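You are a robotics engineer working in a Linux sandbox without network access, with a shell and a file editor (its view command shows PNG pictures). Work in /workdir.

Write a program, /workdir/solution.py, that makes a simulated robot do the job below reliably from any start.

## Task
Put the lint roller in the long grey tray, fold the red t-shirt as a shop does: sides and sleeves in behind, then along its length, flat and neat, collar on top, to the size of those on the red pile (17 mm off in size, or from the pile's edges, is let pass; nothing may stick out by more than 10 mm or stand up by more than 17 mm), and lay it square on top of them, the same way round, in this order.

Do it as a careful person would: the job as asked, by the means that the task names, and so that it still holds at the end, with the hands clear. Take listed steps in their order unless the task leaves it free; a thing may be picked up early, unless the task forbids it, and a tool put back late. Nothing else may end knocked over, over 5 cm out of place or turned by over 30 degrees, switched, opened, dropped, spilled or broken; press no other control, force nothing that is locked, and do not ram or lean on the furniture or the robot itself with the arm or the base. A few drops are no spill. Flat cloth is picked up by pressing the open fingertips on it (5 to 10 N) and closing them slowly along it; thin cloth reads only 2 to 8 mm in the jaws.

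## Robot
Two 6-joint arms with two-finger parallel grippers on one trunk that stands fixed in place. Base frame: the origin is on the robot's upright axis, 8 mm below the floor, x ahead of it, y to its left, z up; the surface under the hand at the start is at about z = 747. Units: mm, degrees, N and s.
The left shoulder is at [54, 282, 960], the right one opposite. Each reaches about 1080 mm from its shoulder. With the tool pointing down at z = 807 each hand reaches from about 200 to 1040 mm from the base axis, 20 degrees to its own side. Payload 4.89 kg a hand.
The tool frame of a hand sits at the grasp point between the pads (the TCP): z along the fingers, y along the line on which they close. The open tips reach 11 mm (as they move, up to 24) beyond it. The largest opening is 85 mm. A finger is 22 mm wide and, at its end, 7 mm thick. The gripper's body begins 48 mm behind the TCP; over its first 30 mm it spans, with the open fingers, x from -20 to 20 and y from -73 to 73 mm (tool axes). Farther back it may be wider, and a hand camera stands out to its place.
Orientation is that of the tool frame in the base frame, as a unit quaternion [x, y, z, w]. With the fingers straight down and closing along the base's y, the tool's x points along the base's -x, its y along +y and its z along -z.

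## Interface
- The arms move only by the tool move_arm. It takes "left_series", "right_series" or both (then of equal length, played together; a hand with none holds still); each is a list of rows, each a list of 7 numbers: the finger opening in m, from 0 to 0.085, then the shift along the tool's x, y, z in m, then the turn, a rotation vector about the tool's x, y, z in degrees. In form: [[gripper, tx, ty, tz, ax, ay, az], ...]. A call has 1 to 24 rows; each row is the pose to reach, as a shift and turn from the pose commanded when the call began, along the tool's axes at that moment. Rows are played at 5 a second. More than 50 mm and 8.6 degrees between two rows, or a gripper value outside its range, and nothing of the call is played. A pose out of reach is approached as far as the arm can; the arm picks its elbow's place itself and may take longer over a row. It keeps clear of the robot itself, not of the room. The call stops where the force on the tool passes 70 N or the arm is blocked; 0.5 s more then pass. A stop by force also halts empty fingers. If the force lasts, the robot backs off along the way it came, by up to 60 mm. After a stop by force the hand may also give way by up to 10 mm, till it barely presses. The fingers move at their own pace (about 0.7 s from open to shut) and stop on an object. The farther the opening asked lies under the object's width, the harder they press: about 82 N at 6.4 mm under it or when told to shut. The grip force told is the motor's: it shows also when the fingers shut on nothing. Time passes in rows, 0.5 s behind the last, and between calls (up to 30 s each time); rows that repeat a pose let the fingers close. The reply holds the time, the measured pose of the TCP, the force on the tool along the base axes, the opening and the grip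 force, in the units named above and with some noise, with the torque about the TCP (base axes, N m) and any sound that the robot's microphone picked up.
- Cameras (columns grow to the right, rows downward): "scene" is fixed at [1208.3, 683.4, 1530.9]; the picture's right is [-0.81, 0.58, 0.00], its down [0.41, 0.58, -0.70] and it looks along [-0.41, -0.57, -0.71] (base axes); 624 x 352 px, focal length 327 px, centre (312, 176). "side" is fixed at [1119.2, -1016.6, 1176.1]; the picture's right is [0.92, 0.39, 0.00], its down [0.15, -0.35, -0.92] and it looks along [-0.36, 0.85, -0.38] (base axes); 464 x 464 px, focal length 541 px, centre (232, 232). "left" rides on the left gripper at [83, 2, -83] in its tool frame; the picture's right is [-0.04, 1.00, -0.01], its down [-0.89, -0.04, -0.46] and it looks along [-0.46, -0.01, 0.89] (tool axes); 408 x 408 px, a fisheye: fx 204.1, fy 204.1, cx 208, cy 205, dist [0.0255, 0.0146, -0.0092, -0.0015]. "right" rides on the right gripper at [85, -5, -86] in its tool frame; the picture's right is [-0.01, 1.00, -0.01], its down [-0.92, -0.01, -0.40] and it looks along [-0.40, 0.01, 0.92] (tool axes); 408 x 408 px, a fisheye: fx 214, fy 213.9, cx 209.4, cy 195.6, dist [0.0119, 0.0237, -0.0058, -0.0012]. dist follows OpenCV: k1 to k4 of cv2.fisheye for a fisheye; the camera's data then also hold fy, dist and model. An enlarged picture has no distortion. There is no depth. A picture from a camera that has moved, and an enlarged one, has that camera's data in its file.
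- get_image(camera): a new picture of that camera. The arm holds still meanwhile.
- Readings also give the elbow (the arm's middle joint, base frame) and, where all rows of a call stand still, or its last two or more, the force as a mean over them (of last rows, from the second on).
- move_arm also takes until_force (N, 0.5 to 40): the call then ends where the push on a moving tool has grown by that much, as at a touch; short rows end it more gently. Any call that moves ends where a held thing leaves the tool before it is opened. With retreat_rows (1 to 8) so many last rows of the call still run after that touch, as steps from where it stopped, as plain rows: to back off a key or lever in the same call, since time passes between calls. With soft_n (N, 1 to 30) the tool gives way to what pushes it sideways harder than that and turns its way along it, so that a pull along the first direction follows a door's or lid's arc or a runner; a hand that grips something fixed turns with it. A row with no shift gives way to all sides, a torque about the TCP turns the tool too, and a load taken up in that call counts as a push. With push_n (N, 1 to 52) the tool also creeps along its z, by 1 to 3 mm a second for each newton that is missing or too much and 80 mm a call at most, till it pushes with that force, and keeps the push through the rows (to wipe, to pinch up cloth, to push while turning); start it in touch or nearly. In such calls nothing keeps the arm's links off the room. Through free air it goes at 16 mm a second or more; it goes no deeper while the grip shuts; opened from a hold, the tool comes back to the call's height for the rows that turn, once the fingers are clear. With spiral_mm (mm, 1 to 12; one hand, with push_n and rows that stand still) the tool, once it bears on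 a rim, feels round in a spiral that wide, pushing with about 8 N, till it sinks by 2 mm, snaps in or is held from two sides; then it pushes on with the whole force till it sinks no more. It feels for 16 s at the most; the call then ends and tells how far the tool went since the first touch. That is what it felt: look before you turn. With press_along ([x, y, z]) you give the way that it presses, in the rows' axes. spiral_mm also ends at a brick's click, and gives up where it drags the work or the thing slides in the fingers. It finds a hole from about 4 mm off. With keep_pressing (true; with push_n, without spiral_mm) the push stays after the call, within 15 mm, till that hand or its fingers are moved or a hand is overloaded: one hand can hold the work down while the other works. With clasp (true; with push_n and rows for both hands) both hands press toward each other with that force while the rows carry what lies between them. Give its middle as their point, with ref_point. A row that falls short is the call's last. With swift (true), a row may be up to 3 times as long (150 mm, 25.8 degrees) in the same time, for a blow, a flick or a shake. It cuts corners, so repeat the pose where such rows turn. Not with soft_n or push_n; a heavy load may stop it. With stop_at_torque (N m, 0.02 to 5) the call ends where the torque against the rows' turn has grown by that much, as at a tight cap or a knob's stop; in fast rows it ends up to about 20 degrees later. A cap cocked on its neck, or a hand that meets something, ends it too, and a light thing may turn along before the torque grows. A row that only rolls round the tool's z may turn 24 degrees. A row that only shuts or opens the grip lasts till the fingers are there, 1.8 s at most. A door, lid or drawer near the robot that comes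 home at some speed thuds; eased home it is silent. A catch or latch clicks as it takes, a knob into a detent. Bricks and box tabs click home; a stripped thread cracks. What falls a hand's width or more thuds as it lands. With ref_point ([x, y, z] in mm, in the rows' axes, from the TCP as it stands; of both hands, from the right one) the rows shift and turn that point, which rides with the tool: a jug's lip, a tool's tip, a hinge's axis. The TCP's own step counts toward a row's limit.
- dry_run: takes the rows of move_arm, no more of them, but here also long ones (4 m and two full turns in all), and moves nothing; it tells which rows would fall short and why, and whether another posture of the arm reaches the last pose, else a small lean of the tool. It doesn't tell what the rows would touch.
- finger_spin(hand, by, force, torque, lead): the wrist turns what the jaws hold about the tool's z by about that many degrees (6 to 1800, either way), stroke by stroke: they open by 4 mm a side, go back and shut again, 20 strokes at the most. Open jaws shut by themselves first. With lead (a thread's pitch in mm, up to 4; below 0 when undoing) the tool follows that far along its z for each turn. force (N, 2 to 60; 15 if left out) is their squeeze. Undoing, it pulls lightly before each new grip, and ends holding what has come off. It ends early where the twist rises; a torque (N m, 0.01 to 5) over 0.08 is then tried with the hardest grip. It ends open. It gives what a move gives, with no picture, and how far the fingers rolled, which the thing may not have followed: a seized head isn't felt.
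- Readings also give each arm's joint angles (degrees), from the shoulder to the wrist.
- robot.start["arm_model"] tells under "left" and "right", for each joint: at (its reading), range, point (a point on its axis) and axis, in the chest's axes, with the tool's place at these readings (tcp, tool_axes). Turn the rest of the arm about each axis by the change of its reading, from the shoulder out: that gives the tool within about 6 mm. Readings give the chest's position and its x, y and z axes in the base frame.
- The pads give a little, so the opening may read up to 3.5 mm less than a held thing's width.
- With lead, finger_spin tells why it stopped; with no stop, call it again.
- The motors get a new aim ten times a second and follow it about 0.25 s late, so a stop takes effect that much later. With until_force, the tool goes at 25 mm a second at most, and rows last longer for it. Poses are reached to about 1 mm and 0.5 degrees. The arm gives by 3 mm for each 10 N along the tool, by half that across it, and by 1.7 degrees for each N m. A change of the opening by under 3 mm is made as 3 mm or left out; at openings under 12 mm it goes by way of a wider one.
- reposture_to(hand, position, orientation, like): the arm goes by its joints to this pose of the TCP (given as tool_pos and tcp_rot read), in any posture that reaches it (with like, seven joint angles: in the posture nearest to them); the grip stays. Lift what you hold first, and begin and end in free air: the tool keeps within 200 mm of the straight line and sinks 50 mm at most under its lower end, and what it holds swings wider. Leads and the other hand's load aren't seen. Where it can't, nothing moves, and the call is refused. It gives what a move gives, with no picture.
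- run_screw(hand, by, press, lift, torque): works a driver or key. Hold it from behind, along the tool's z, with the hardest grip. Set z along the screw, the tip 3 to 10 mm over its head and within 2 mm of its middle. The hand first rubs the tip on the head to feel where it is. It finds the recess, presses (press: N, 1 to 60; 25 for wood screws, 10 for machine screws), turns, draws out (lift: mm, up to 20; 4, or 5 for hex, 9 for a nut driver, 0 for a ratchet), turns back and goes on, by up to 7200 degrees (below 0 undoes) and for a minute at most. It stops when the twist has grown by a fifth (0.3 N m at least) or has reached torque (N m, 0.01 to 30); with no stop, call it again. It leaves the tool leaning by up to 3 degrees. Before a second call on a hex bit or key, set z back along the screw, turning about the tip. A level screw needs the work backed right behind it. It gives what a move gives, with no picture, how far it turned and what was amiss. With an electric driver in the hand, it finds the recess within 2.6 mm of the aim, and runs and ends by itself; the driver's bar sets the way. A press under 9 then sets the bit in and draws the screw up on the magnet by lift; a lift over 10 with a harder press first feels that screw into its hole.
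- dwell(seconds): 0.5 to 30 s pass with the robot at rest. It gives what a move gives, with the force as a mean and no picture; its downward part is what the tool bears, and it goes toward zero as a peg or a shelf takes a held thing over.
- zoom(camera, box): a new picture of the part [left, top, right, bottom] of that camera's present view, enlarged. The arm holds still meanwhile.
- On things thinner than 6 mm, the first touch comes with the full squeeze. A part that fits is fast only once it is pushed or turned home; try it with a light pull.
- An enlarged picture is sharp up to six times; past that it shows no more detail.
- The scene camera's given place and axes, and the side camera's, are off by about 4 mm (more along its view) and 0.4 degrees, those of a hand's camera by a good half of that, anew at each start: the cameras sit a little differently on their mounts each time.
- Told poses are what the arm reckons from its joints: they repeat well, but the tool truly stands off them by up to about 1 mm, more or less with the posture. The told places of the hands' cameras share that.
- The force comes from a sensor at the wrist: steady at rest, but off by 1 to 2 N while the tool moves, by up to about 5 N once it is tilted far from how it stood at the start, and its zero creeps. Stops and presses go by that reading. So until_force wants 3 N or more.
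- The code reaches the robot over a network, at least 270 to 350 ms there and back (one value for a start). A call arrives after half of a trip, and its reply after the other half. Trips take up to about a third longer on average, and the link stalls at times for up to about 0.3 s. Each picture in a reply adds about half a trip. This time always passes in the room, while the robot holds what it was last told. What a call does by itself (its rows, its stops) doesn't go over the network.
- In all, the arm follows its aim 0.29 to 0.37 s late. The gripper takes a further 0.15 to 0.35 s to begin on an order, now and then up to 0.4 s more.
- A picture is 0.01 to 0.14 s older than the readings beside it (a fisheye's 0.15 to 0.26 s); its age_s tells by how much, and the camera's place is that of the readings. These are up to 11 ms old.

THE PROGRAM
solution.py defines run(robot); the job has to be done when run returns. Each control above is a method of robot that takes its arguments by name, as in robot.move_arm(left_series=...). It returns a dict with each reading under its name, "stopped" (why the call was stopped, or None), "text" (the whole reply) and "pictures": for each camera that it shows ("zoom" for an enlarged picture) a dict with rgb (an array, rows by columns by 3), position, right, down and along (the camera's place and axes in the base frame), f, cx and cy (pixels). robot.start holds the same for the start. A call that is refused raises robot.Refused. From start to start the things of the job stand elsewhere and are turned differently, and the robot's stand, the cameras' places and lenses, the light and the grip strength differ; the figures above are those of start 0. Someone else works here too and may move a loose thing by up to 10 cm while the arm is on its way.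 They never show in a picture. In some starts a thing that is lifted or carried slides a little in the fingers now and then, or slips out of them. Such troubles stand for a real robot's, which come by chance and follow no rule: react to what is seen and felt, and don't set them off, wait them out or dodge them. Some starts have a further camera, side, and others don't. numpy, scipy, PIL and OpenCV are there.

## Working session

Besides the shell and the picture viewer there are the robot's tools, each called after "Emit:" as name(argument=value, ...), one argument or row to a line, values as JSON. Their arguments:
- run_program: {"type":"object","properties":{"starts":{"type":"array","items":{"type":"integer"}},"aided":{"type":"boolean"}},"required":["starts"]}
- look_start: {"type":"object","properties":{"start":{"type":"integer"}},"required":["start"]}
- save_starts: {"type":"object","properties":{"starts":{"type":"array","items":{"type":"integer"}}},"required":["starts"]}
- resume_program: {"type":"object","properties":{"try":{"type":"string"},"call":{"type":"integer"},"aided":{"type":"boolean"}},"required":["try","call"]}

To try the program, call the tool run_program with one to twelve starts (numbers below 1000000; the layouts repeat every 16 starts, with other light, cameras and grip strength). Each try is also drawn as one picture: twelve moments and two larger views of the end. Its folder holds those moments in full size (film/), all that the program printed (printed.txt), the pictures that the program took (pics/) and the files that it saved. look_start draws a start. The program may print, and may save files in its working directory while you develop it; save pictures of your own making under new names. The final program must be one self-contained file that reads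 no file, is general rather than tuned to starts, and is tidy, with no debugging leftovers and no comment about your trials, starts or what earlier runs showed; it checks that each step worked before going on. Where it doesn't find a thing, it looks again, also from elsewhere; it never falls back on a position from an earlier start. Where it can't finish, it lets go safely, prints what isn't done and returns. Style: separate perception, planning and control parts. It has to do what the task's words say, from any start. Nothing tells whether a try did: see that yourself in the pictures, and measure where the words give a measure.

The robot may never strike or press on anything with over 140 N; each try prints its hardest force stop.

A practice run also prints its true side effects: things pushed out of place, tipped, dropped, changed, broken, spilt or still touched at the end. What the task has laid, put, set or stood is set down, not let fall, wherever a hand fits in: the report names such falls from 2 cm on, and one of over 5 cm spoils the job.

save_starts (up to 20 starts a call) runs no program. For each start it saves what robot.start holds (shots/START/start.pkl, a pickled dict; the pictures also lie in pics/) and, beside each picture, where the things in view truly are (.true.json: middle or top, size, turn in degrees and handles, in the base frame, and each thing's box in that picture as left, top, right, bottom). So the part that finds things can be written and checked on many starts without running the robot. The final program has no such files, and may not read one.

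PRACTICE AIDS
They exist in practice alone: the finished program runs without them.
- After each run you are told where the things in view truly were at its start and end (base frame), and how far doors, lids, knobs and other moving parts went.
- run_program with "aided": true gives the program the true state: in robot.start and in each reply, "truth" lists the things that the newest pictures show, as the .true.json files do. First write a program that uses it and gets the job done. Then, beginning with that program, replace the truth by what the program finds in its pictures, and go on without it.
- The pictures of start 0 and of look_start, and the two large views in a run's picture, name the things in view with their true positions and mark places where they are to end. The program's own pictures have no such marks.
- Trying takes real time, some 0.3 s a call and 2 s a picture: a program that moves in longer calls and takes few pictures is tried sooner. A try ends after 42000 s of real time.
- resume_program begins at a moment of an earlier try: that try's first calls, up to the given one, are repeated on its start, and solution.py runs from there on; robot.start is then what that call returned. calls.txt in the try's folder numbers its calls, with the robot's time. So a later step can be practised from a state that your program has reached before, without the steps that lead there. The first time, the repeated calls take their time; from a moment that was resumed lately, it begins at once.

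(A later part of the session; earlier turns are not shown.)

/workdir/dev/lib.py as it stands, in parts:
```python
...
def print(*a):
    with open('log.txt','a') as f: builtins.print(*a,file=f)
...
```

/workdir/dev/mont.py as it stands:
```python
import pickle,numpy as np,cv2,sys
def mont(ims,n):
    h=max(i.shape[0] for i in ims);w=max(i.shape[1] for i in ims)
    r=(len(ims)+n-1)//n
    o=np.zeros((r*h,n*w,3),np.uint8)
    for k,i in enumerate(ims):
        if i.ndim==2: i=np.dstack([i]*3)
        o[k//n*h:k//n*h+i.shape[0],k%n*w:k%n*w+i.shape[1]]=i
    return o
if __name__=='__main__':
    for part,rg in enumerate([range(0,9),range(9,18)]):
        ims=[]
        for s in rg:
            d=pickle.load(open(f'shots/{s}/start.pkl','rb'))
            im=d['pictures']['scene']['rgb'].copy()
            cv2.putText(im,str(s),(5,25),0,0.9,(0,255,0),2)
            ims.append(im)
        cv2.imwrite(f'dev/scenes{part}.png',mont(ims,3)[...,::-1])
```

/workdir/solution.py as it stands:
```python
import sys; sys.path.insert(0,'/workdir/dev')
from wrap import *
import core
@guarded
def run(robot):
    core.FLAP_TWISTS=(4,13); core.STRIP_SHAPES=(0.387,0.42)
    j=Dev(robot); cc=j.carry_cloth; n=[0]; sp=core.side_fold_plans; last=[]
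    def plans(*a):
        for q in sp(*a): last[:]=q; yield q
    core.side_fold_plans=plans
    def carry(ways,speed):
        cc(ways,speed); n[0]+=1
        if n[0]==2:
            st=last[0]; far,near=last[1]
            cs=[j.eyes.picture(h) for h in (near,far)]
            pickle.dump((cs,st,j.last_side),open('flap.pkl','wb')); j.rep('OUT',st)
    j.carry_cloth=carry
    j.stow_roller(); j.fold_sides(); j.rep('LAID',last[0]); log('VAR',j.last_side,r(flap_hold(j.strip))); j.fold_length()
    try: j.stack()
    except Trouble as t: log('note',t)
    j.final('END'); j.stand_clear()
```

```bash
cd /workdir && time python dev/t_shirt.py 016 017 019 021 022 023 025 027 && time python dev/t_plans.py 019 022 023 025 027 | cut -c1-150 | tail -60
```

```text
0 5 yaw [1.0, 1.7] like 0.72 whole 0.93 side 1.0 ptp [3, 4, 5, 7, 0]
1 4 yaw [10.2, 10.5] like 0.79 whole 1.0 side 1.0 ptp [8, 1, 5, 2, 0]
2 6 yaw [-0.9, 1.1] like 0.58 whole 1.0 side 1.0 ptp [3, 4, 6, 8, 0]
3 4 yaw [7.1, 7.4] like 0.58 whole 1.0 side 1.0 ptp [5, 2, 4, 5, 0]
4 4 yaw [-3.0, -2.7] like 0.99 whole 1.0 side 1.0 ptp [3, 12, 4, 12, 0]
5 4 yaw [-0.9, -0.4] like 0.68 whole 1.0 side 1.0 ptp [5, 4, 3, 4, 0]
6 7 yaw [2.3, 5.9] like 0.42 whole 0.86 side 1.0 ptp [7, 9, 5, 16, 0]
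7 3 yaw [1.6, 2.1] like 0.79 whole 0.89 side 1.0 ptp [3, 4, 3, 6, 0]
8 9 yaw [7.6, 14.3] like 0.46 whole 0.81 side -1.0 ptp [6, 10, 5, 11, 0]
9 7 yaw [-1.6, -0.6] like 0.63 whole 1.0 side -1.0 ptp [5, 6, 4, 7, 0]
10 7 yaw [-4.0, -3.0] like 0.57 whole 1.0 side -1.0 ptp [3, 7, 8, 10, 0]
11 6 yaw [1.9, 2.9] like 0.78 whole 1.0 side 1.0 ptp [10, 5, 7, 5, 0]
12 13 yaw [0.8, 10.1] like 0.53 whole 1.0 side -1.0 ptp [12, 5, 8, 9, 0]
13 5 yaw [3.7, 5.5] like 0.68 whole 1.0 side 1.0 ptp [9, 5, 5, 4, 0]
14 3 yaw [-0.1, 0.3] like 0.79 whole 1.0 side 1.0 ptp [4, 7, 3, 7, 0]
15 8 yaw [-2.1, 5.3] like 0.52 whole 1.0 side -1.0 ptp [6, 6, 6, 4, 0]
0.43174232000000146
0 +1l y27 a1 0/26 r6
1 +1l y-26 a10 0/26 r18; +1l y-6 a10 0/26 r19; +1l y-25 a10 0/26 r20
2 +1l y30 a-1 0/26 r12; +1l y13 a-1 0/26 r19; +1l y14 a-1 0/26 r19
3 +1l y-4 a7 0/26 r14; +1l y-2 a7 0/26 r18
4 +1l y32 a-3 0/26 r5; +1l y24 a-3 0/26 r6
5 +1l y28 a-1 0/26 r6; +1l y27 a-1 0/26 r6
6 +1l y27 a-2 0/26 r8; +1l y1 a4 0/26 r14; CUT +1l y21 a-3 6/26 r13
7 +1l y10 a2 0/26 r17; +1l y12 a2 0/26 r15
8 -1r y-25 a-1 0/26 r7; -1r y-32 a-1 0/26 r7; CUT -1r y-14 a-1 0/26 r11; -1r y-34 a-2 0/26 r7; -1r y-35 a-2 0/26 r8; -1r y-13 a-2 0/26 r12
9 -1r y-1 a-1 6/26 r12; -1r y-2 a-1 6/26 r14; -1r y-6 a-1 6/26 r14; -1r y-6 a-1 6/26 r15
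10 -1r y28 a-11 0/26 r16; -1r y24 a-11 0/26 r15; -1r y21 a-11 0/26 r18; -1r y-13 a-3 0/26 r12
11 +1l y32 a2 0/26 r11; +1l y35 a2 0/26 r8; +1l y32 a3 0/26 r10
12 -1r y6 a-3 0/26 r13; -1r y7 a-3 0/26 r14; -1r y8 a-3 0/26 r14; -1r y-15 a-3 0/26 r11; -1r y5 a-3 0/26 r12; -1r y6 a-3 0/26 r13; -1r y22 a-3 0/26 r1
13 +1l y8 a5 0/26 r15; +1l y10 a5 0/26 r13
14 +1l y26 a7 0/26 r18; +1l y29 a7 0/26 r20
15 -1r y0 a-8 0/26 r11; -1r y-1 a-8 0/26 r15; -1r y-2 a-8 0/26 r17; -1r y-3 a-8 0/26 r17; -1r y-1 a-8 0/26 r19; -1r y0 a-8 0/26 r20
real	1m7.325s
user	2m8.953s
sys	0m4.505s

real	0m17.398s
user	0m32.536s
sys	0m1.104s
```

```bash
cd /workdir && cat > dev/lint.py <<'E'
import ast,re,sys
s=open(sys.argv[1]).read(); t=ast.parse(s)
names=[n.name for n in ast.walk(t) if isinstance(n,(ast.FunctionDef,ast.ClassDef))]
for n in t.body:
    if isinstance(n,ast.Assign): names+=[x.id for x in ast.walk(n.targets[0]) if isinstance(x,ast.Name)]
    if isinstance(n,(ast.Import,ast.ImportFrom)): names+=[(a.asname or a.name) for a in n.names]
print('unused',[n for n in set(names) if len(re.findall(r'\b'+n+r'\b',s))<2 and n!='run'])
print('long',[i+1 for i,l in enumerate(s.split('\n')) if len(l)>120], 'lines',s.count('\n'))
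E
python dev/lint.py dev/core.py; cp dev/core.py solution.py; cp dev/core.py dev/core_028.py
```

```text
unused []
long [] lines 1143
```

Emit:
run_program(
  starts=[396,390,392,399,385,389,391,398,394,387,393,386],
)

```text
start 396: the program ran to its end; ended at 229 s after 99 calls; force stops 0; side effects: none; picture: runs/028_start396/film.png
truly, at the start (base frame, mm): lint roller middle [671.0, 373.0, 765.0], turned 26.0 degrees; roller tray top [898.0, -414.0, 747.0], turned -110.0 degrees; red t-shirt middle [763.0, 28.0, 746.0], its own corners (two of the hem, then the upper outer ends) [[518.0, 169.0, 745.0], [552.0, -163.0, 745.0], [910.0, -200.0, 745.0], [860.0, 280.0, 745.0]], the middle of its top edge [952.0, 61.0, 745.0], 100% lying open; folded red t-shirt middle [648.0, -343.0, 795.0], turned -95.0 degrees; folded red t-shirt middle [646.0, -347.0, 774.0], turned -94.0 degrees; folded red t-shirt middle [652.0, -355.0, 753.0], turned -96.0 degrees; long grey tray middle [898.0, -414.0, 755.0], turned -110.0 degrees; child shirts carton middle [1070.0, 418.0, 847.0], turned -87.0 degrees
truly, at the end (base frame, mm): lint roller middle [905.0, -406.0, 768.0], turned -20.0 degrees; roller tray top [900.0, -415.0, 747.0], turned -110.0 degrees; red t-shirt middle [642.0, -339.0, 817.0], its own corners (two of the hem, then the upper outer ends) [[748.0, -339.0, 819.0], [748.0, -364.0, 815.0], [671.0, -269.0, 825.0], [700.0, -357.0, 817.0]], the middle of its top edge [746.0, -367.0, 822.0], 27% lying open; folded red t-shirt middle [646.0, -343.0, 795.0], turned -95.0 degrees; folded red t-shirt middle [645.0, -347.0, 774.0], turned -94.0 degrees; folded red t-shirt middle [650.0, -355.0, 753.0], turned -96.0 degrees
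Done: the lint roller is in the tray and the folded shirt is on the pile.

start 390: the program ran to its end; ended at 226 s after 96 calls; force stops 0; side effects: none; picture: runs/028_start390/film.png
truly, at the start (base frame, mm): lint roller middle [723.0, 353.0, 754.0], turned -93.0 degrees; roller tray top [872.0, -389.0, 737.0], turned -68.0 degrees; red t-shirt middle [752.0, 50.0, 737.0], its own corners (two of the hem, then the upper outer ends) [[513.0, 192.0, 735.0], [539.0, -139.0, 735.0], [853.0, -97.0, 748.0], [852.0, 304.0, 736.0]], the middle of its top edge [956.0, 57.0, 735.0], 96% lying open; folded red t-shirt middle [646.0, -310.0, 785.0], turned -93.0 degrees; folded red t-shirt middle [644.0, -312.0, 764.0], turned -91.0 degrees; folded red t-shirt middle [650.0, -320.0, 743.0], turned -94.0 degrees
truly, at the end (base frame, mm): lint roller middle [874.0, -391.0, 758.0], turned -158.0 degrees; roller tray top [872.0, -389.0, 737.0], turned -68.0 degrees; red t-shirt middle [641.0, -315.0, 806.0], its own corners (two of the hem, then the upper outer ends) [[752.0, -286.0, 802.0], [740.0, -324.0, 806.0], [699.0, -268.0, 806.0], [670.0, -383.0, 809.0]], the middle of its top edge [751.0, -325.0, 806.0], 27% lying open; folded red t-shirt middle [645.0, -311.0, 785.0], turned -93.0 degrees; folded red t-shirt middle [643.0, -312.0, 764.0], turned -92.0 degrees; folded red t-shirt middle [649.0, -320.0, 743.0], turned -94.0 degrees
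Done: the lint roller is in the tray and the folded shirt is on the pile.

start 392: the program ran to its end; ended at 251 s after 111 calls; force stops 0; side effects: none; picture: runs/028_start392/film.png
truly, at the start (base frame, mm): lint roller middle [711.0, 377.0, 765.0], turned -70.0 degrees; roller tray top [940.0, -331.0, 748.0], turned -83.0 degrees; red t-shirt middle [769.0, 39.0, 747.0], its own corners (two of the hem, then the upper outer ends) [[516.0, 171.0, 746.0], [567.0, -158.0, 747.0], [923.0, -187.0, 746.0], [865.0, 287.0, 745.0]], the middle of its top edge [958.0, 65.0, 762.0], 100% lying open; folded red t-shirt middle [685.0, -410.0, 796.0], turned -93.0 degrees; folded red t-shirt middle [684.0, -416.0, 775.0], turned -92.0 degrees; folded red t-shirt middle [690.0, -424.0, 754.0], turned -95.0 degrees
truly, at the end (base frame, mm): lint roller middle [931.0, -337.0, 769.0], turned -175.0 degrees; roller tray top [936.0, -332.0, 748.0], turned -84.0 degrees; red t-shirt middle [673.0, -408.0, 818.0], its own corners (two of the hem, then the upper outer ends) [[778.0, -364.0, 823.0], [773.0, -430.0, 817.0], [715.0, -350.0, 823.0], [719.0, -437.0, 816.0]], the middle of its top edge [785.0, -424.0, 819.0], 28% lying open; folded red t-shirt middle [684.0, -411.0, 796.0], turned -94.0 degrees; folded red t-shirt middle [683.0, -417.0, 775.0], turned -92.0 degrees; folded red t-shirt middle [688.0, -425.0, 754.0], turned -95.0 degrees
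Done: the lint roller is in the tray and the folded shirt is on the pile.

start 399: the program ran to its end; ended at 228 s after 89 calls; force stops 0; side effects: none; picture: runs/028_start399/film.png
truly, at the start (base frame, mm): lint roller middle [733.0, 326.0, 769.0], turned 88.0 degrees; roller tray top [893.0, -474.0, 751.0], turned -95.0 degrees; red t-shirt middle [786.0, -39.0, 750.0], its own corners (two of the hem, then the upper outer ends) [[555.0, 125.0, 749.0], [559.0, -209.0, 749.0], [912.0, -277.0, 749.0], [906.0, 201.0, 749.0]], the middle of its top edge [979.0, -21.0, 749.0], 100% lying open; folded red t-shirt middle [617.0, -436.0, 799.0], turned -100.0 degrees; folded red t-shirt middle [615.0, -439.0, 778.0], turned -99.0 degrees; folded red t-shirt middle [620.0, -448.0, 757.0], turned -102.0 degrees
truly, at the end (base frame, mm): lint roller middle [895.0, -459.0, 773.0], turned -5.0 degrees; roller tray top [893.0, -474.0, 751.0], turned -95.0 degrees; red t-shirt middle [614.0, -431.0, 820.0], its own corners (two of the hem, then the upper outer ends) [[713.0, -436.0, 819.0], [701.0, -460.0, 825.0], [661.0, -371.0, 823.0], [674.0, -470.0, 823.0]], the middle of its top edge [720.0, -458.0, 819.0], 26% lying open; folded red t-shirt middle [616.0, -436.0, 799.0], turned -100.0 degrees; folded red t-shirt middle [614.0, -439.0, 778.0], turned -99.0 degrees; folded red t-shirt middle [619.0, -448.0, 757.0], turned -102.0 degrees
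Done: the lint roller is in the tray and the folded shirt is on the pile.

start 385: the program ran to its end; ended at 228 s after 97 calls; force stops 0; side effects: none; picture: runs/028_start385/film.png
truly, at the start (base frame, mm): lint roller middle [579.0, 355.0, 758.0], turned -37.0 degrees; roller tray top [939.0, -402.0, 740.0], turned -91.0 degrees; red t-shirt middle [759.0, 0.0, 739.0], its own corners (two of the hem, then the upper outer ends) [[502.0, 122.0, 738.0], [561.0, -205.0, 739.0], [917.0, -228.0, 739.0], [827.0, 268.0, 739.0]], the middle of its top edge [959.0, 36.0, 738.0], 100% lying open; folded red t-shirt middle [675.0, -421.0, 788.0], turned -80.0 degrees; folded red t-shirt middle [676.0, -416.0, 767.0], turned -79.0 degrees; folded red t-shirt middle [683.0, -423.0, 746.0], turned -82.0 degrees; long grey tray middle [939.0, -402.0, 749.0], turned -91.0 degrees
truly, at the end (base frame, mm): lint roller middle [943.0, -405.0, 762.0], turned 178.0 degrees; roller tray top [940.0, -402.0, 740.0], turned -91.0 degrees; red t-shirt middle [672.0, -422.0, 809.0], its own corners (two of the hem, then the upper outer ends) [[767.0, -393.0, 808.0], [768.0, -418.0, 809.0], [712.0, -376.0, 808.0], [727.0, -468.0, 812.0]], the middle of its top edge [780.0, -392.0, 805.0], 28% lying open; folded red t-shirt middle [674.0, -421.0, 788.0], turned -80.0 degrees; folded red t-shirt middle [674.0, -416.0, 767.0], turned -79.0 degrees; folded red t-shirt middle [682.0, -422.0, 746.0], turned -81.0 degrees
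Done: the lint roller is in the tray and the folded shirt is on the pile.

start 389: the program ran to its end; ended at 206 s after 84 calls; force stops 0; side effects: none; picture: runs/028_start389/film.png
truly, at the start (base frame, mm): lint roller middle [746.0, 235.0, 751.0], turned -117.0 degrees; roller tray top [874.0, -539.0, 734.0], turned -101.0 degrees; red t-shirt middle [773.0, -73.0, 733.0], its own corners (two of the hem, then the upper outer ends) [[543.0, 96.0, 732.0], [539.0, -237.0, 733.0], [885.0, -326.0, 733.0], [890.0, 179.0, 733.0]], the middle of its top edge [975.0, -75.0, 732.0], 100% lying open; folded red t-shirt middle [614.0, -380.0, 782.0], turned -94.0 degrees; folded red t-shirt middle [616.0, -379.0, 761.0], turned -93.0 degrees; folded red t-shirt middle [619.0, -387.0, 740.0], turned -95.0 degrees
truly, at the end (base frame, mm): lint roller middle [870.0, -535.0, 755.0], turned 171.0 degrees; roller tray top [874.0, -539.0, 734.0], turned -101.0 degrees; red t-shirt middle [599.0, -379.0, 806.0], its own corners (two of the hem, then the upper outer ends) [[695.0, -375.0, 806.0], [691.0, -376.0, 806.0], [649.0, -313.0, 803.0], [630.0, -440.0, 812.0]], the middle of its top edge [710.0, -391.0, 795.0], 26% lying open; folded red t-shirt middle [612.0, -379.0, 782.0], turned -94.0 degrees; folded red t-shirt middle [616.0, -379.0, 761.0], turned -93.0 degrees; folded red t-shirt middle [619.0, -387.0, 740.0], turned -95.0 degrees
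Done: the lint roller is in the tray and the folded shirt is on the pile.

start 391: the program ran to its end; ended at 222 s after 97 calls; force stops 0; side effects: none; picture: runs/028_start391/film.png
truly, at the start (base frame, mm): lint roller middle [811.0, 335.0, 767.0], turned -106.0 degrees; roller tray top [861.0, -494.0, 748.0], turned -82.0 degrees; red t-shirt middle [769.0, -40.0, 747.0], its own corners (two of the hem, then the upper outer ends) [[532.0, 118.0, 746.0], [543.0, -215.0, 747.0], [893.0, -288.0, 747.0], [875.0, 216.0, 747.0]], the middle of its top edge [972.0, -33.0, 746.0], 100% lying open; folded red t-shirt middle [640.0, -398.0, 797.0], turned -94.0 degrees; folded red t-shirt middle [639.0, -399.0, 775.0], turned -92.0 degrees; folded red t-shirt middle [644.0, -407.0, 755.0], turned -95.0 degrees; long grey tray middle [861.0, -494.0, 757.0], turned -82.0 degrees
truly, at the end (base frame, mm): lint roller middle [861.0, -501.0, 770.0], turned -171.0 degrees; roller tray top [861.0, -494.0, 748.0], turned -82.0 degrees; red t-shirt middle [630.0, -399.0, 818.0], its own corners (two of the hem, then the upper outer ends) [[721.0, -407.0, 814.0], [731.0, -416.0, 812.0], [675.0, -358.0, 817.0], [662.0, -469.0, 819.0]], the middle of its top edge [743.0, -399.0, 809.0], 25% lying open; folded red t-shirt middle [633.0, -399.0, 797.0], turned -93.0 degrees; folded red t-shirt middle [637.0, -400.0, 775.0], turned -93.0 degrees; folded red t-shirt middle [643.0, -408.0, 755.0], turned -95.0 degrees
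Done: the lint roller is in the tray and the folded shirt is on the pile.

start 398: the program ran to its end; ended at 233 s after 95 calls; force stops 0; side effects: none; picture: runs/028_start398/film.png
truly, at the start (base frame, mm): lint roller middle [796.0, 436.0, 772.0], turned -153.0 degrees; roller tray top [856.0, -381.0, 753.0], turned -86.0 degrees; red t-shirt middle [793.0, 48.0, 752.0], its own corners (two of the hem, then the upper outer ends) [[560.0, 213.0, 751.0], [562.0, -120.0, 752.0], [909.0, -203.0, 752.0], [905.0, 301.0, 752.0]], the middle of its top edge [995.0, 50.0, 751.0], 100% lying open; folded red t-shirt middle [626.0, -388.0, 801.0], turned -94.0 degrees; folded red t-shirt middle [626.0, -388.0, 780.0], turned -93.0 degrees; folded red t-shirt middle [630.0, -395.0, 759.0], turned -96.0 degrees
truly, at the end (base frame, mm): lint roller middle [853.0, -387.0, 776.0], turned -176.0 degrees; roller tray top [856.0, -381.0, 753.0], turned -86.0 degrees; red t-shirt middle [612.0, -389.0, 823.0], its own corners (two of the hem, then the upper outer ends) [[712.0, -390.0, 820.0], [705.0, -411.0, 822.0], [666.0, -350.0, 821.0], [647.0, -456.0, 825.0]], the middle of its top edge [725.0, -391.0, 816.0], 27% lying open; folded red t-shirt middle [622.0, -388.0, 801.0], turned -95.0 degrees; folded red t-shirt middle [621.0, -388.0, 780.0], turned -94.0 degrees; folded red t-shirt middle [626.0, -396.0, 759.0], turned -96.0 degrees
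Done: the lint roller is in the tray and the folded shirt is on the pile.

start 394: the program ran to its end; ended at 230 s after 98 calls; force stops 0; side effects: none; picture: runs/028_start394/film.png
truly, at the start (base frame, mm): lint roller middle [798.0, 410.0, 758.0], turned -66.0 degrees; roller tray top [866.0, -378.0, 740.0], turned -98.0 degrees; red t-shirt middle [776.0, 45.0, 739.0], its own corners (two of the hem, then the upper outer ends) [[641.0, 146.0, 754.0], [533.0, -102.0, 738.0], [874.0, -213.0, 739.0], [902.0, 290.0, 738.0]], the middle of its top edge [977.0, 33.0, 738.0], 100% lying open; folded red t-shirt middle [610.0, -330.0, 788.0], turned -92.0 degrees; folded red t-shirt middle [611.0, -327.0, 767.0], turned -91.0 degrees; folded red t-shirt middle [617.0, -335.0, 746.0], turned -94.0 degrees; long grey tray middle [866.0, -378.0, 749.0], turned -98.0 degrees
truly, at the end (base frame, mm): lint roller middle [863.0, -377.0, 761.0], turned 174.0 degrees; roller tray top [866.0, -378.0, 740.0], turned -98.0 degrees; red t-shirt middle [600.0, -327.0, 811.0], its own corners (two of the hem, then the upper outer ends) [[702.0, -299.0, 808.0], [698.0, -342.0, 811.0], [637.0, -263.0, 812.0], [648.0, -367.0, 809.0]], the middle of its top edge [712.0, -343.0, 808.0], 26% lying open; folded red t-shirt middle [610.0, -330.0, 788.0], turned -92.0 degrees; folded red t-shirt middle [611.0, -327.0, 767.0], turned -91.0 degrees; folded red t-shirt middle [617.0, -335.0, 746.0], turned -94.0 degrees
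Done: the lint roller is in the tray and the folded shirt is on the pile.

start 387: the program ran to its end; ended at 206 s after 82 calls; force stops 0; side effects: none; picture: runs/028_start387/film.png
truly, at the start (base frame, mm): lint roller middle [599.0, 416.0, 753.0], turned -118.0 degrees; roller tray top [866.0, -334.0, 735.0], turned -97.0 degrees; red t-shirt middle [766.0, 94.0, 734.0], its own corners (two of the hem, then the upper outer ends) [[512.0, 225.0, 733.0], [682.0, 47.0, 737.0], [907.0, -146.0, 733.0], [844.0, 354.0, 733.0]], the middle of its top edge [963.0, 115.0, 733.0], 98% lying open; folded red t-shirt middle [660.0, -309.0, 783.0], turned -82.0 degrees; folded red t-shirt middle [661.0, -304.0, 762.0], turned -80.0 degrees; folded red t-shirt middle [668.0, -311.0, 741.0], turned -83.0 degrees
truly, at the end (base frame, mm): lint roller middle [857.0, -334.0, 757.0], turned 174.0 degrees; roller tray top [866.0, -334.0, 735.0], turned -97.0 degrees; red t-shirt middle [647.0, -314.0, 806.0], its own corners (two of the hem, then the upper outer ends) [[741.0, -272.0, 806.0], [741.0, -296.0, 811.0], [674.0, -264.0, 802.0], [678.0, -380.0, 812.0]], the middle of its top edge [763.0, -298.0, 809.0], 26% lying open; folded red t-shirt middle [657.0, -310.0, 783.0], turned -82.0 degrees; folded red t-shirt middle [660.0, -306.0, 762.0], turned -81.0 degrees; folded red t-shirt middle [667.0, -312.0, 741.0], turned -84.0 degrees
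Done: the lint roller is in the tray and the folded shirt is on the pile.

start 393: the program ran to its end; ended at 230 s after 98 calls; force stops 0; side effects: none; picture: runs/028_start393/film.png
truly, at the start (base frame, mm): lint roller middle [704.0, 385.0, 760.0], turned 137.0 degrees; roller tray top [848.0, -425.0, 742.0], turned -103.0 degrees; red t-shirt middle [766.0, -12.0, 742.0], its own corners (two of the hem, then the upper outer ends) [[719.0, 66.0, 757.0], [524.0, -167.0, 743.0], [870.0, -264.0, 741.0], [877.0, 241.0, 741.0]], the middle of its top edge [961.0, -12.0, 740.0], 94% lying open; folded red t-shirt middle [583.0, -360.0, 790.0], turned -93.0 degrees; folded red t-shirt middle [584.0, -358.0, 769.0], turned -91.0 degrees; folded red t-shirt middle [589.0, -365.0, 748.0], turned -94.0 degrees; long grey tray middle [848.0, -425.0, 751.0], turned -103.0 degrees; child shirts carton middle [1104.0, 352.0, 836.0], turned -93.0 degrees
truly, at the end (base frame, mm): lint roller middle [848.0, -417.0, 764.0], turned -13.0 degrees; roller tray top [848.0, -425.0, 742.0], turned -103.0 degrees; red t-shirt middle [576.0, -356.0, 813.0], its own corners (two of the hem, then the upper outer ends) [[677.0, -350.0, 814.0], [667.0, -391.0, 809.0], [609.0, -286.0, 816.0], [625.0, -399.0, 811.0]], the middle of its top edge [688.0, -351.0, 810.0], 26% lying open; folded red t-shirt middle [583.0, -360.0, 790.0], turned -93.0 degrees; folded red t-shirt middle [584.0, -358.0, 769.0], turned -91.0 degrees; folded red t-shirt middle [589.0, -365.0, 748.0], turned -94.0 degrees
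Done: the lint roller is in the tray and the folded shirt is on the pile.

start 386: the program ran to its end; ended at 231 s after 95 calls; force stops 0; side effects: none; picture: runs/028_start386/film.png
truly, at the start (base frame, mm): lint roller middle [849.0, 359.0, 757.0], turned 35.0 degrees; roller tray top [836.0, -448.0, 740.0], turned -103.0 degrees; red t-shirt middle [733.0, -27.0, 738.0], its own corners (two of the hem, then the upper outer ends) [[503.0, 142.0, 738.0], [500.0, -191.0, 738.0], [845.0, -281.0, 739.0], [850.0, 224.0, 739.0]], the middle of its top edge [936.0, -29.0, 737.0], 100% lying open; folded red t-shirt middle [559.0, -439.0, 788.0], turned -92.0 degrees; folded red t-shirt middle [561.0, -436.0, 767.0], turned -91.0 degrees; folded red t-shirt middle [567.0, -444.0, 746.0], turned -93.0 degrees
truly, at the end (base frame, mm): lint roller middle [836.0, -442.0, 761.0], turned -13.0 degrees; roller tray top [836.0, -448.0, 740.0], turned -103.0 degrees; red t-shirt middle [552.0, -439.0, 809.0], its own corners (two of the hem, then the upper outer ends) [[650.0, -436.0, 809.0], [660.0, -460.0, 807.0], [597.0, -404.0, 808.0], [594.0, -502.0, 811.0]], the middle of its top edge [659.0, -442.0, 814.0], 26% lying open; folded red t-shirt middle [559.0, -439.0, 788.0], turned -92.0 degrees; folded red t-shirt middle [561.0, -436.0, 767.0], turned -91.0 degrees; folded red t-shirt middle [567.0, -444.0, 746.0], turned -93.0 degrees
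Done: the lint roller is in the tray and the folded shirt is on the pile.
```

```bash
cd /workdir && cat >> dev/ends.txt <<'E'
396 646 -343 795 -95
390 645 -311 785 -93
392 684 -411 796 -94
399 616 -436 799 -100
385 674 -421 788 -80
389 612 -379 782 -94
391 633 -399 797 -93
398 622 -388 801 -95
394 610 -330 788 -92
387 657 -310 783 -82
393 583 -360 790 -93
386 559 -439 788 -92
E
python dev/u.py 028
```

```text
385 strip L438[176,178,176,171] o1 | pk L229[171,173,178,181] o2 | pile 217x178 | end L227[170,177,188,194] o5 u[-107, 123] v[-95, 98] yaw1.9
386 strip L437[184,180,174,169] o3 | pk L220[170,166,177,177] o1 | pile 217x177 | end L221[165,173,187,194] o6 u[-115, 110] v[-100, 93] yaw-1.9
387 strip L432[170,170,169,161] o0 | pk L227[171,164,168,159] o9 | pile 218x178 | end L230[173,171,176,173] o2 u[-114, 121] v[-94, 83] yaw1.4
389 strip L438[170,171,167,163] o1 | pk L230[165,162,173,174] o3 | pile 218x178 | end L230[169,171,177,178] o2 u[-122, 110] v[-86, 92] yaw0.2
390 strip L437[176,171,166,164] o3 | pk L228[164,166,173,174] o3 | pile 220x180 | end L230[163,174,185,189] o5 u[-108, 124] v[-100, 88] yaw-1.5
391 strip L436[173,169,164,162] o3 | pk L229[161,157,164,167] o3 | pile 218x178 | end L226[159,165,171,171] o1 u[-110, 121] v[-86, 87] yaw1.5
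392 strip L437[184,178,173,166] o5 | pk L232[175,174,182,190] o5 | pile 219x178 | end L232[176,180,192,192] o4 u[-120, 114] v[-97, 98] yaw0.9
393 strip L438[187,178,173,167] o9 | pk L229[165,168,173,179] o4 | pile 220x179 | end L231[167,171,180,185] o4 u[-113, 119] v[-85, 103] yaw3.5
394 strip L435[181,178,172,167] o4 | pk L227[172,167,173,175] o2 | pile 218x178 | end L232[169,171,184,187] o5 u[-117, 116] v[-95, 94] yaw-0.7
396 strip L434[189,187,178,171] o2 | pk L219[169,167,182,193] o7 | pile 217x178 | end L222[170,172,192,200] o8 u[-107, 117] v[-93, 106] yaw3.1
398 strip L436[177,177,172,168] o0 | pk L230[177,171,176,179] o2 | pile 219x179 | end L232[176,178,186,190] o3 u[-119, 116] v[-100, 89] yaw-0.7
399 strip L431[176,175,166,157] o2 | pk L220[154,158,167,177] o8 | pile 215x176 | end L224[154,163,177,182] o5 u[-106, 119] v[-81, 102] yaw3.4
```

View /workdir/dev/a.png

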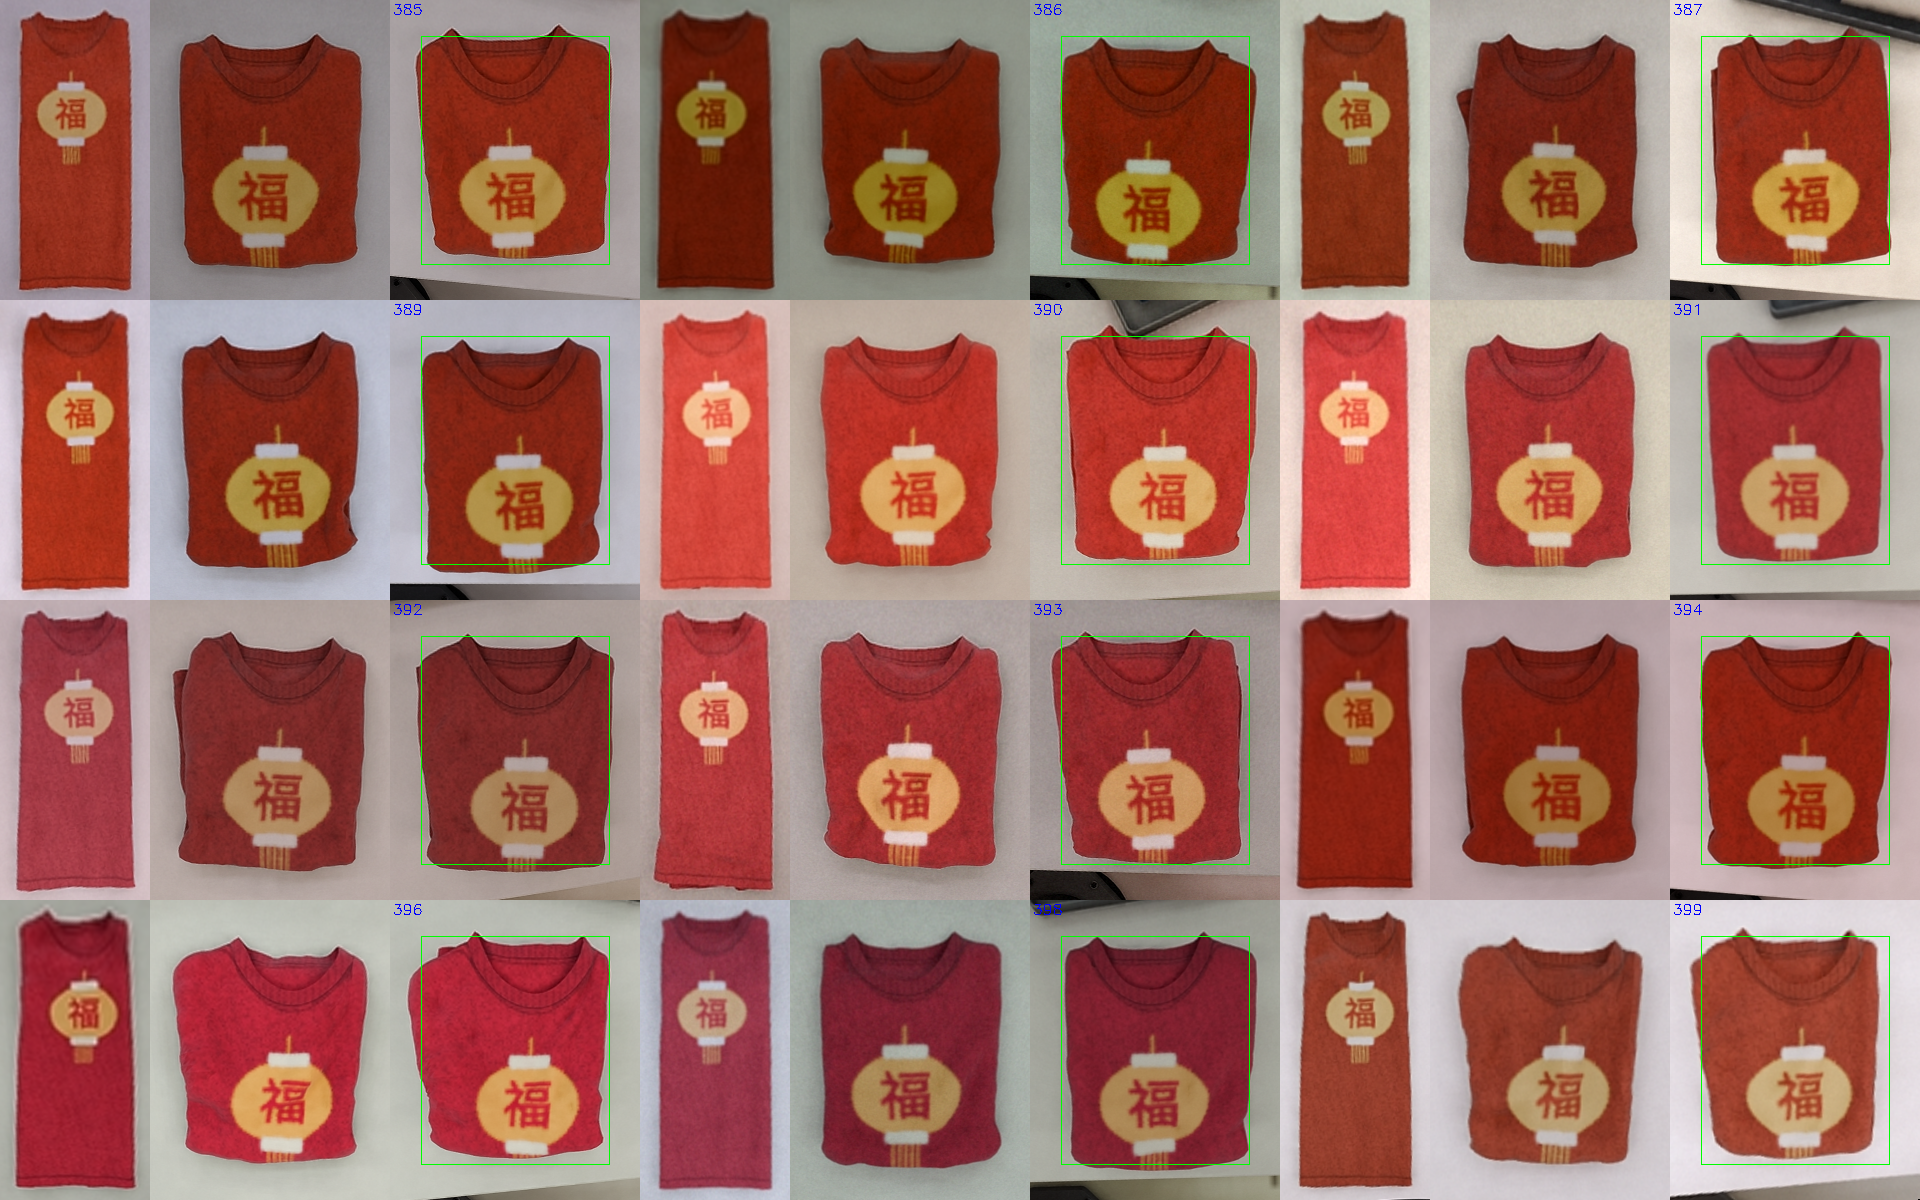

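```bash
cd /workdir; python dev/u.py 026; cat dev/fl.py; for b in 023 025 027; do python dev/fl.py $b; done
```

```text
352 strip L435[176,177,173,170] o2 | pk L231[171,166,173,180] o4 | pile 219x179 | end L230[169,173,188,195] o7 u[-109, 124] v[-94, 100] yaw0.3
354 strip L438[183,181,175,169] o2 | pk L225[173,167,181,189] o10 | pile 221x181 | end L228[174,180,193,193] o5 u[-119, 112] v[-101, 95] yaw0.2
355 strip L429[172,170,166,162] o3 | pk L225[166,164,166,172] o4 | pile 220x180 | end L225[168,172,179,183] o6 u[-113, 115] v[-93, 93] yaw1.2
356 strip L442[168,173,174,169] o3 | pk L234[171,174,180,182] o2 | pile 219x179 | end L232[170,179,189,193] o5 u[-118, 117] v[-101, 92] yaw0.8
358 strip L443[177,174,170,164] o3 | pk L235[171,166,172,169] o2 | pile 219x178 | end L232[170,173,177,179] o2 u[-121, 112] v[-84, 96] yaw0.5
360 strip L433[179,178,171,158] o4 | pk L225[160,165,173,176] o5 | pile 217x177 | end L225[160,165,176,181] o5 u[-114, 113] v[-86, 95] yaw1.4
361 strip L435[174,172,169,160] o4 | pk L228[157,163,171,179] o6 | pile 219x178 | end L229[160,169,185,194] o8 u[-112, 121] v[-100, 92] yaw-1.1
362 strip L440[188,188,182,176] o2 | pk L233[183,181,191,198] o5 | pile 222x182 | end L234[184,192,206,216] o8 u[-117, 119] v[-107, 108] yaw1.3
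363 strip L440[166,164,161,158] o7 | pk L229[158,156,166,174] o7 | pile 220x180 | end L228[158,168,179,184] o5 u[-117, 112] v[-98, 85] yaw-1.3
365 strip L436[185,179,175,167] o4 | pk L228[174,174,180,184] o3 | pile 221x180 | end L235[175,181,189,196] o5 u[-121, 120] v[-105, 90] yaw-2.6
367 strip L434[179,174,168,164] o4 | pk L228[158,165,172,183] o7 | pile 218x179 | end L229[160,172,184,190] o5 u[-106, 121] v[-88, 102] yaw2.8
380 strip L434[172,170,168,159] o4 | pk L229[161,162,167,168] o1 | pile 220x180 | end L228[158,172,181,185] o4 u[-115, 118] v[-81, 105] yaw4.1
import glob,re,ast,sys,numpy as np
def rows(bs):
  R=[]
  for b in bs:
    for d in sorted(glob.glob(f'runs/{b}_*')):
        t=open(d+'/log.txt').read().replace(', ',',')
        W=[ast.literal_eval(w) for w in re.findall(r'widths (\S+)',t)]
        if len(W)<3: continue
        L=[int(x) for x in re.findall(r'(?:strip|folded shirt|stack) \[.*\] (\d+) \d+',t)]
        m=re.search(r'VAR -?1 \[(\d+),(\d+)\]',t); sp,tw=(int(m[1]),int(m[2])) if m else (max(34,np.median(W[0])-(147 if b=='021' else 141)),5 if b=='021' else 0)
        g=[[float(x) for x in re.findall(r': ([\d.]+)',l)] for l in re.findall(r' pinch (.*)',t)]
        R.append(dict(b=b,N=int(d.split('start')[-1]),L=L[0],hem=W[0][0],mid=np.median(W[0]),col=W[0][-1],p0=W[1][0],p1=W[1][-1],e0=W[-1][0],e1=W[-1][-1],sp=sp,tw=tw,g=g,top=int(re.findall(r'top (\d+)',t)[-1])))
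  return R
if __name__=='__main__':
    for q in sorted(rows(sys.argv[1:]),key=lambda q:(q['N'],q['b'])):
        print(q['N'],q['b'],f"L{q['L']} S{q['hem']},{q['mid']:.0f},{q['col']} sp{q['sp']:.0f} tw{q['tw']} | P{q['p0']},{q['p1']} ({q['p1']-q['col']:+d}) E{q['e0']},{q['e1']} ({q['e1']-q['p1']:+d}) t{q['top']}")
305 023 L436 S176,176,170 sp34 tw7 | P166,185 (+15) E170,202 (+17) t31
309 023 L435 S172,171,170 sp34 tw5 | P166,182 (+12) E166,191 (+9) t28
310 023 L434 S172,167,163 sp34 tw4 | P153,171 (+8) E161,178 (+7) t27
311 023 L442 S177,176,169 sp34 tw6 | P174,173 (+4) E174,193 (+20) t32
312 023 L430 S177,171,164 sp34 tw6 | P160,167 (+3) E163,175 (+8) t28
313 023 L436 S186,178,167 sp34 tw7 | P170,171 (+4) E169,183 (+12) t32
314 023 L437 S182,178,170 sp34 tw8 | P171,188 (+18) E173,199 (+11) t28
318 023 L441 S176,176,168 sp34 tw6 | P174,174 (+6) E172,178 (+4) t30
319 023 L434 S173,171,165 sp34 tw5 | P165,173 (+8) E166,183 (+10) t29
328 023 L432 S177,170,154 sp34 tw5 | P154,176 (+22) E156,188 (+12) t27
300 025 L436 S177,171,162 sp34 tw5 | P160,177 (+15) E166,195 (+18) t29
316 025 L433 S177,174,167 sp34 tw6 | P158,183 (+16) E161,191 (+8) t28
332 025 L441 S177,173,168 sp34 tw5 | P171,184 (+16) E169,190 (+6) t29
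335 025 L435 S187,186,173 sp40 tw9 | P174,187 (+14) E175,208 (+21) t27
337 025 L436 S175,175,168 sp34 tw6 | P170,170 (+2) E170,187 (+17) t31
344 025 L434 S176,169,157 sp34 tw4 | P162,164 (+7) E161,180 (+16) t29
348 025 L440 S169,174,171 sp34 tw6 | P180,201 (+30) E178,208 (+7) t31
351 025 L445 S167,172,172 sp34 tw4 | P169,182 (+10) E171,194 (+12) t34
364 025 L439 S183,182,174 sp36 tw8 | P181,187 (+13) E178,202 (+15) t28
290 027 L437 S187,174,168 sp34 tw7 | P170,180 (+12) E166,186 (+6) t29
298 027 L434 S184,180,171 sp35 tw12 | P169,183 (+12) E170,194 (+11) t29
305 027 L439 S170,170,168 sp34 tw5 | P168,176 (+8) E172,193 (+17) t31
313 027 L434 S185,174,166 sp34 tw7 | P169,175 (+9) E173,190 (+15) t28
335 027 L435 S187,180,170 sp34 tw11 | P172,171 (+1) E170,186 (+15) t28
339 027 L439 S175,174,167 sp34 tw6 | P171,173 (+6) E170,182 (+9) t27
348 027 L435 S177,170,166 sp34 tw5 | P166,178 (+12) E167,184 (+6) t32
351 027 L444 S178,177,168 sp34 tw7 | P175,172 (+4) E174,187 (+15) t30
362 027 L441 S181,181,177 sp35 tw10 | P177,187 (+10) E178,198 (+11) t28
363 027 L436 S171,169,167 sp34 tw4 | P162,179 (+12) E158,191 (+12) t32
364 027 L436 S183,185,184 sp39 tw13 | P184,191 (+7) E184,204 (+13) t30
```

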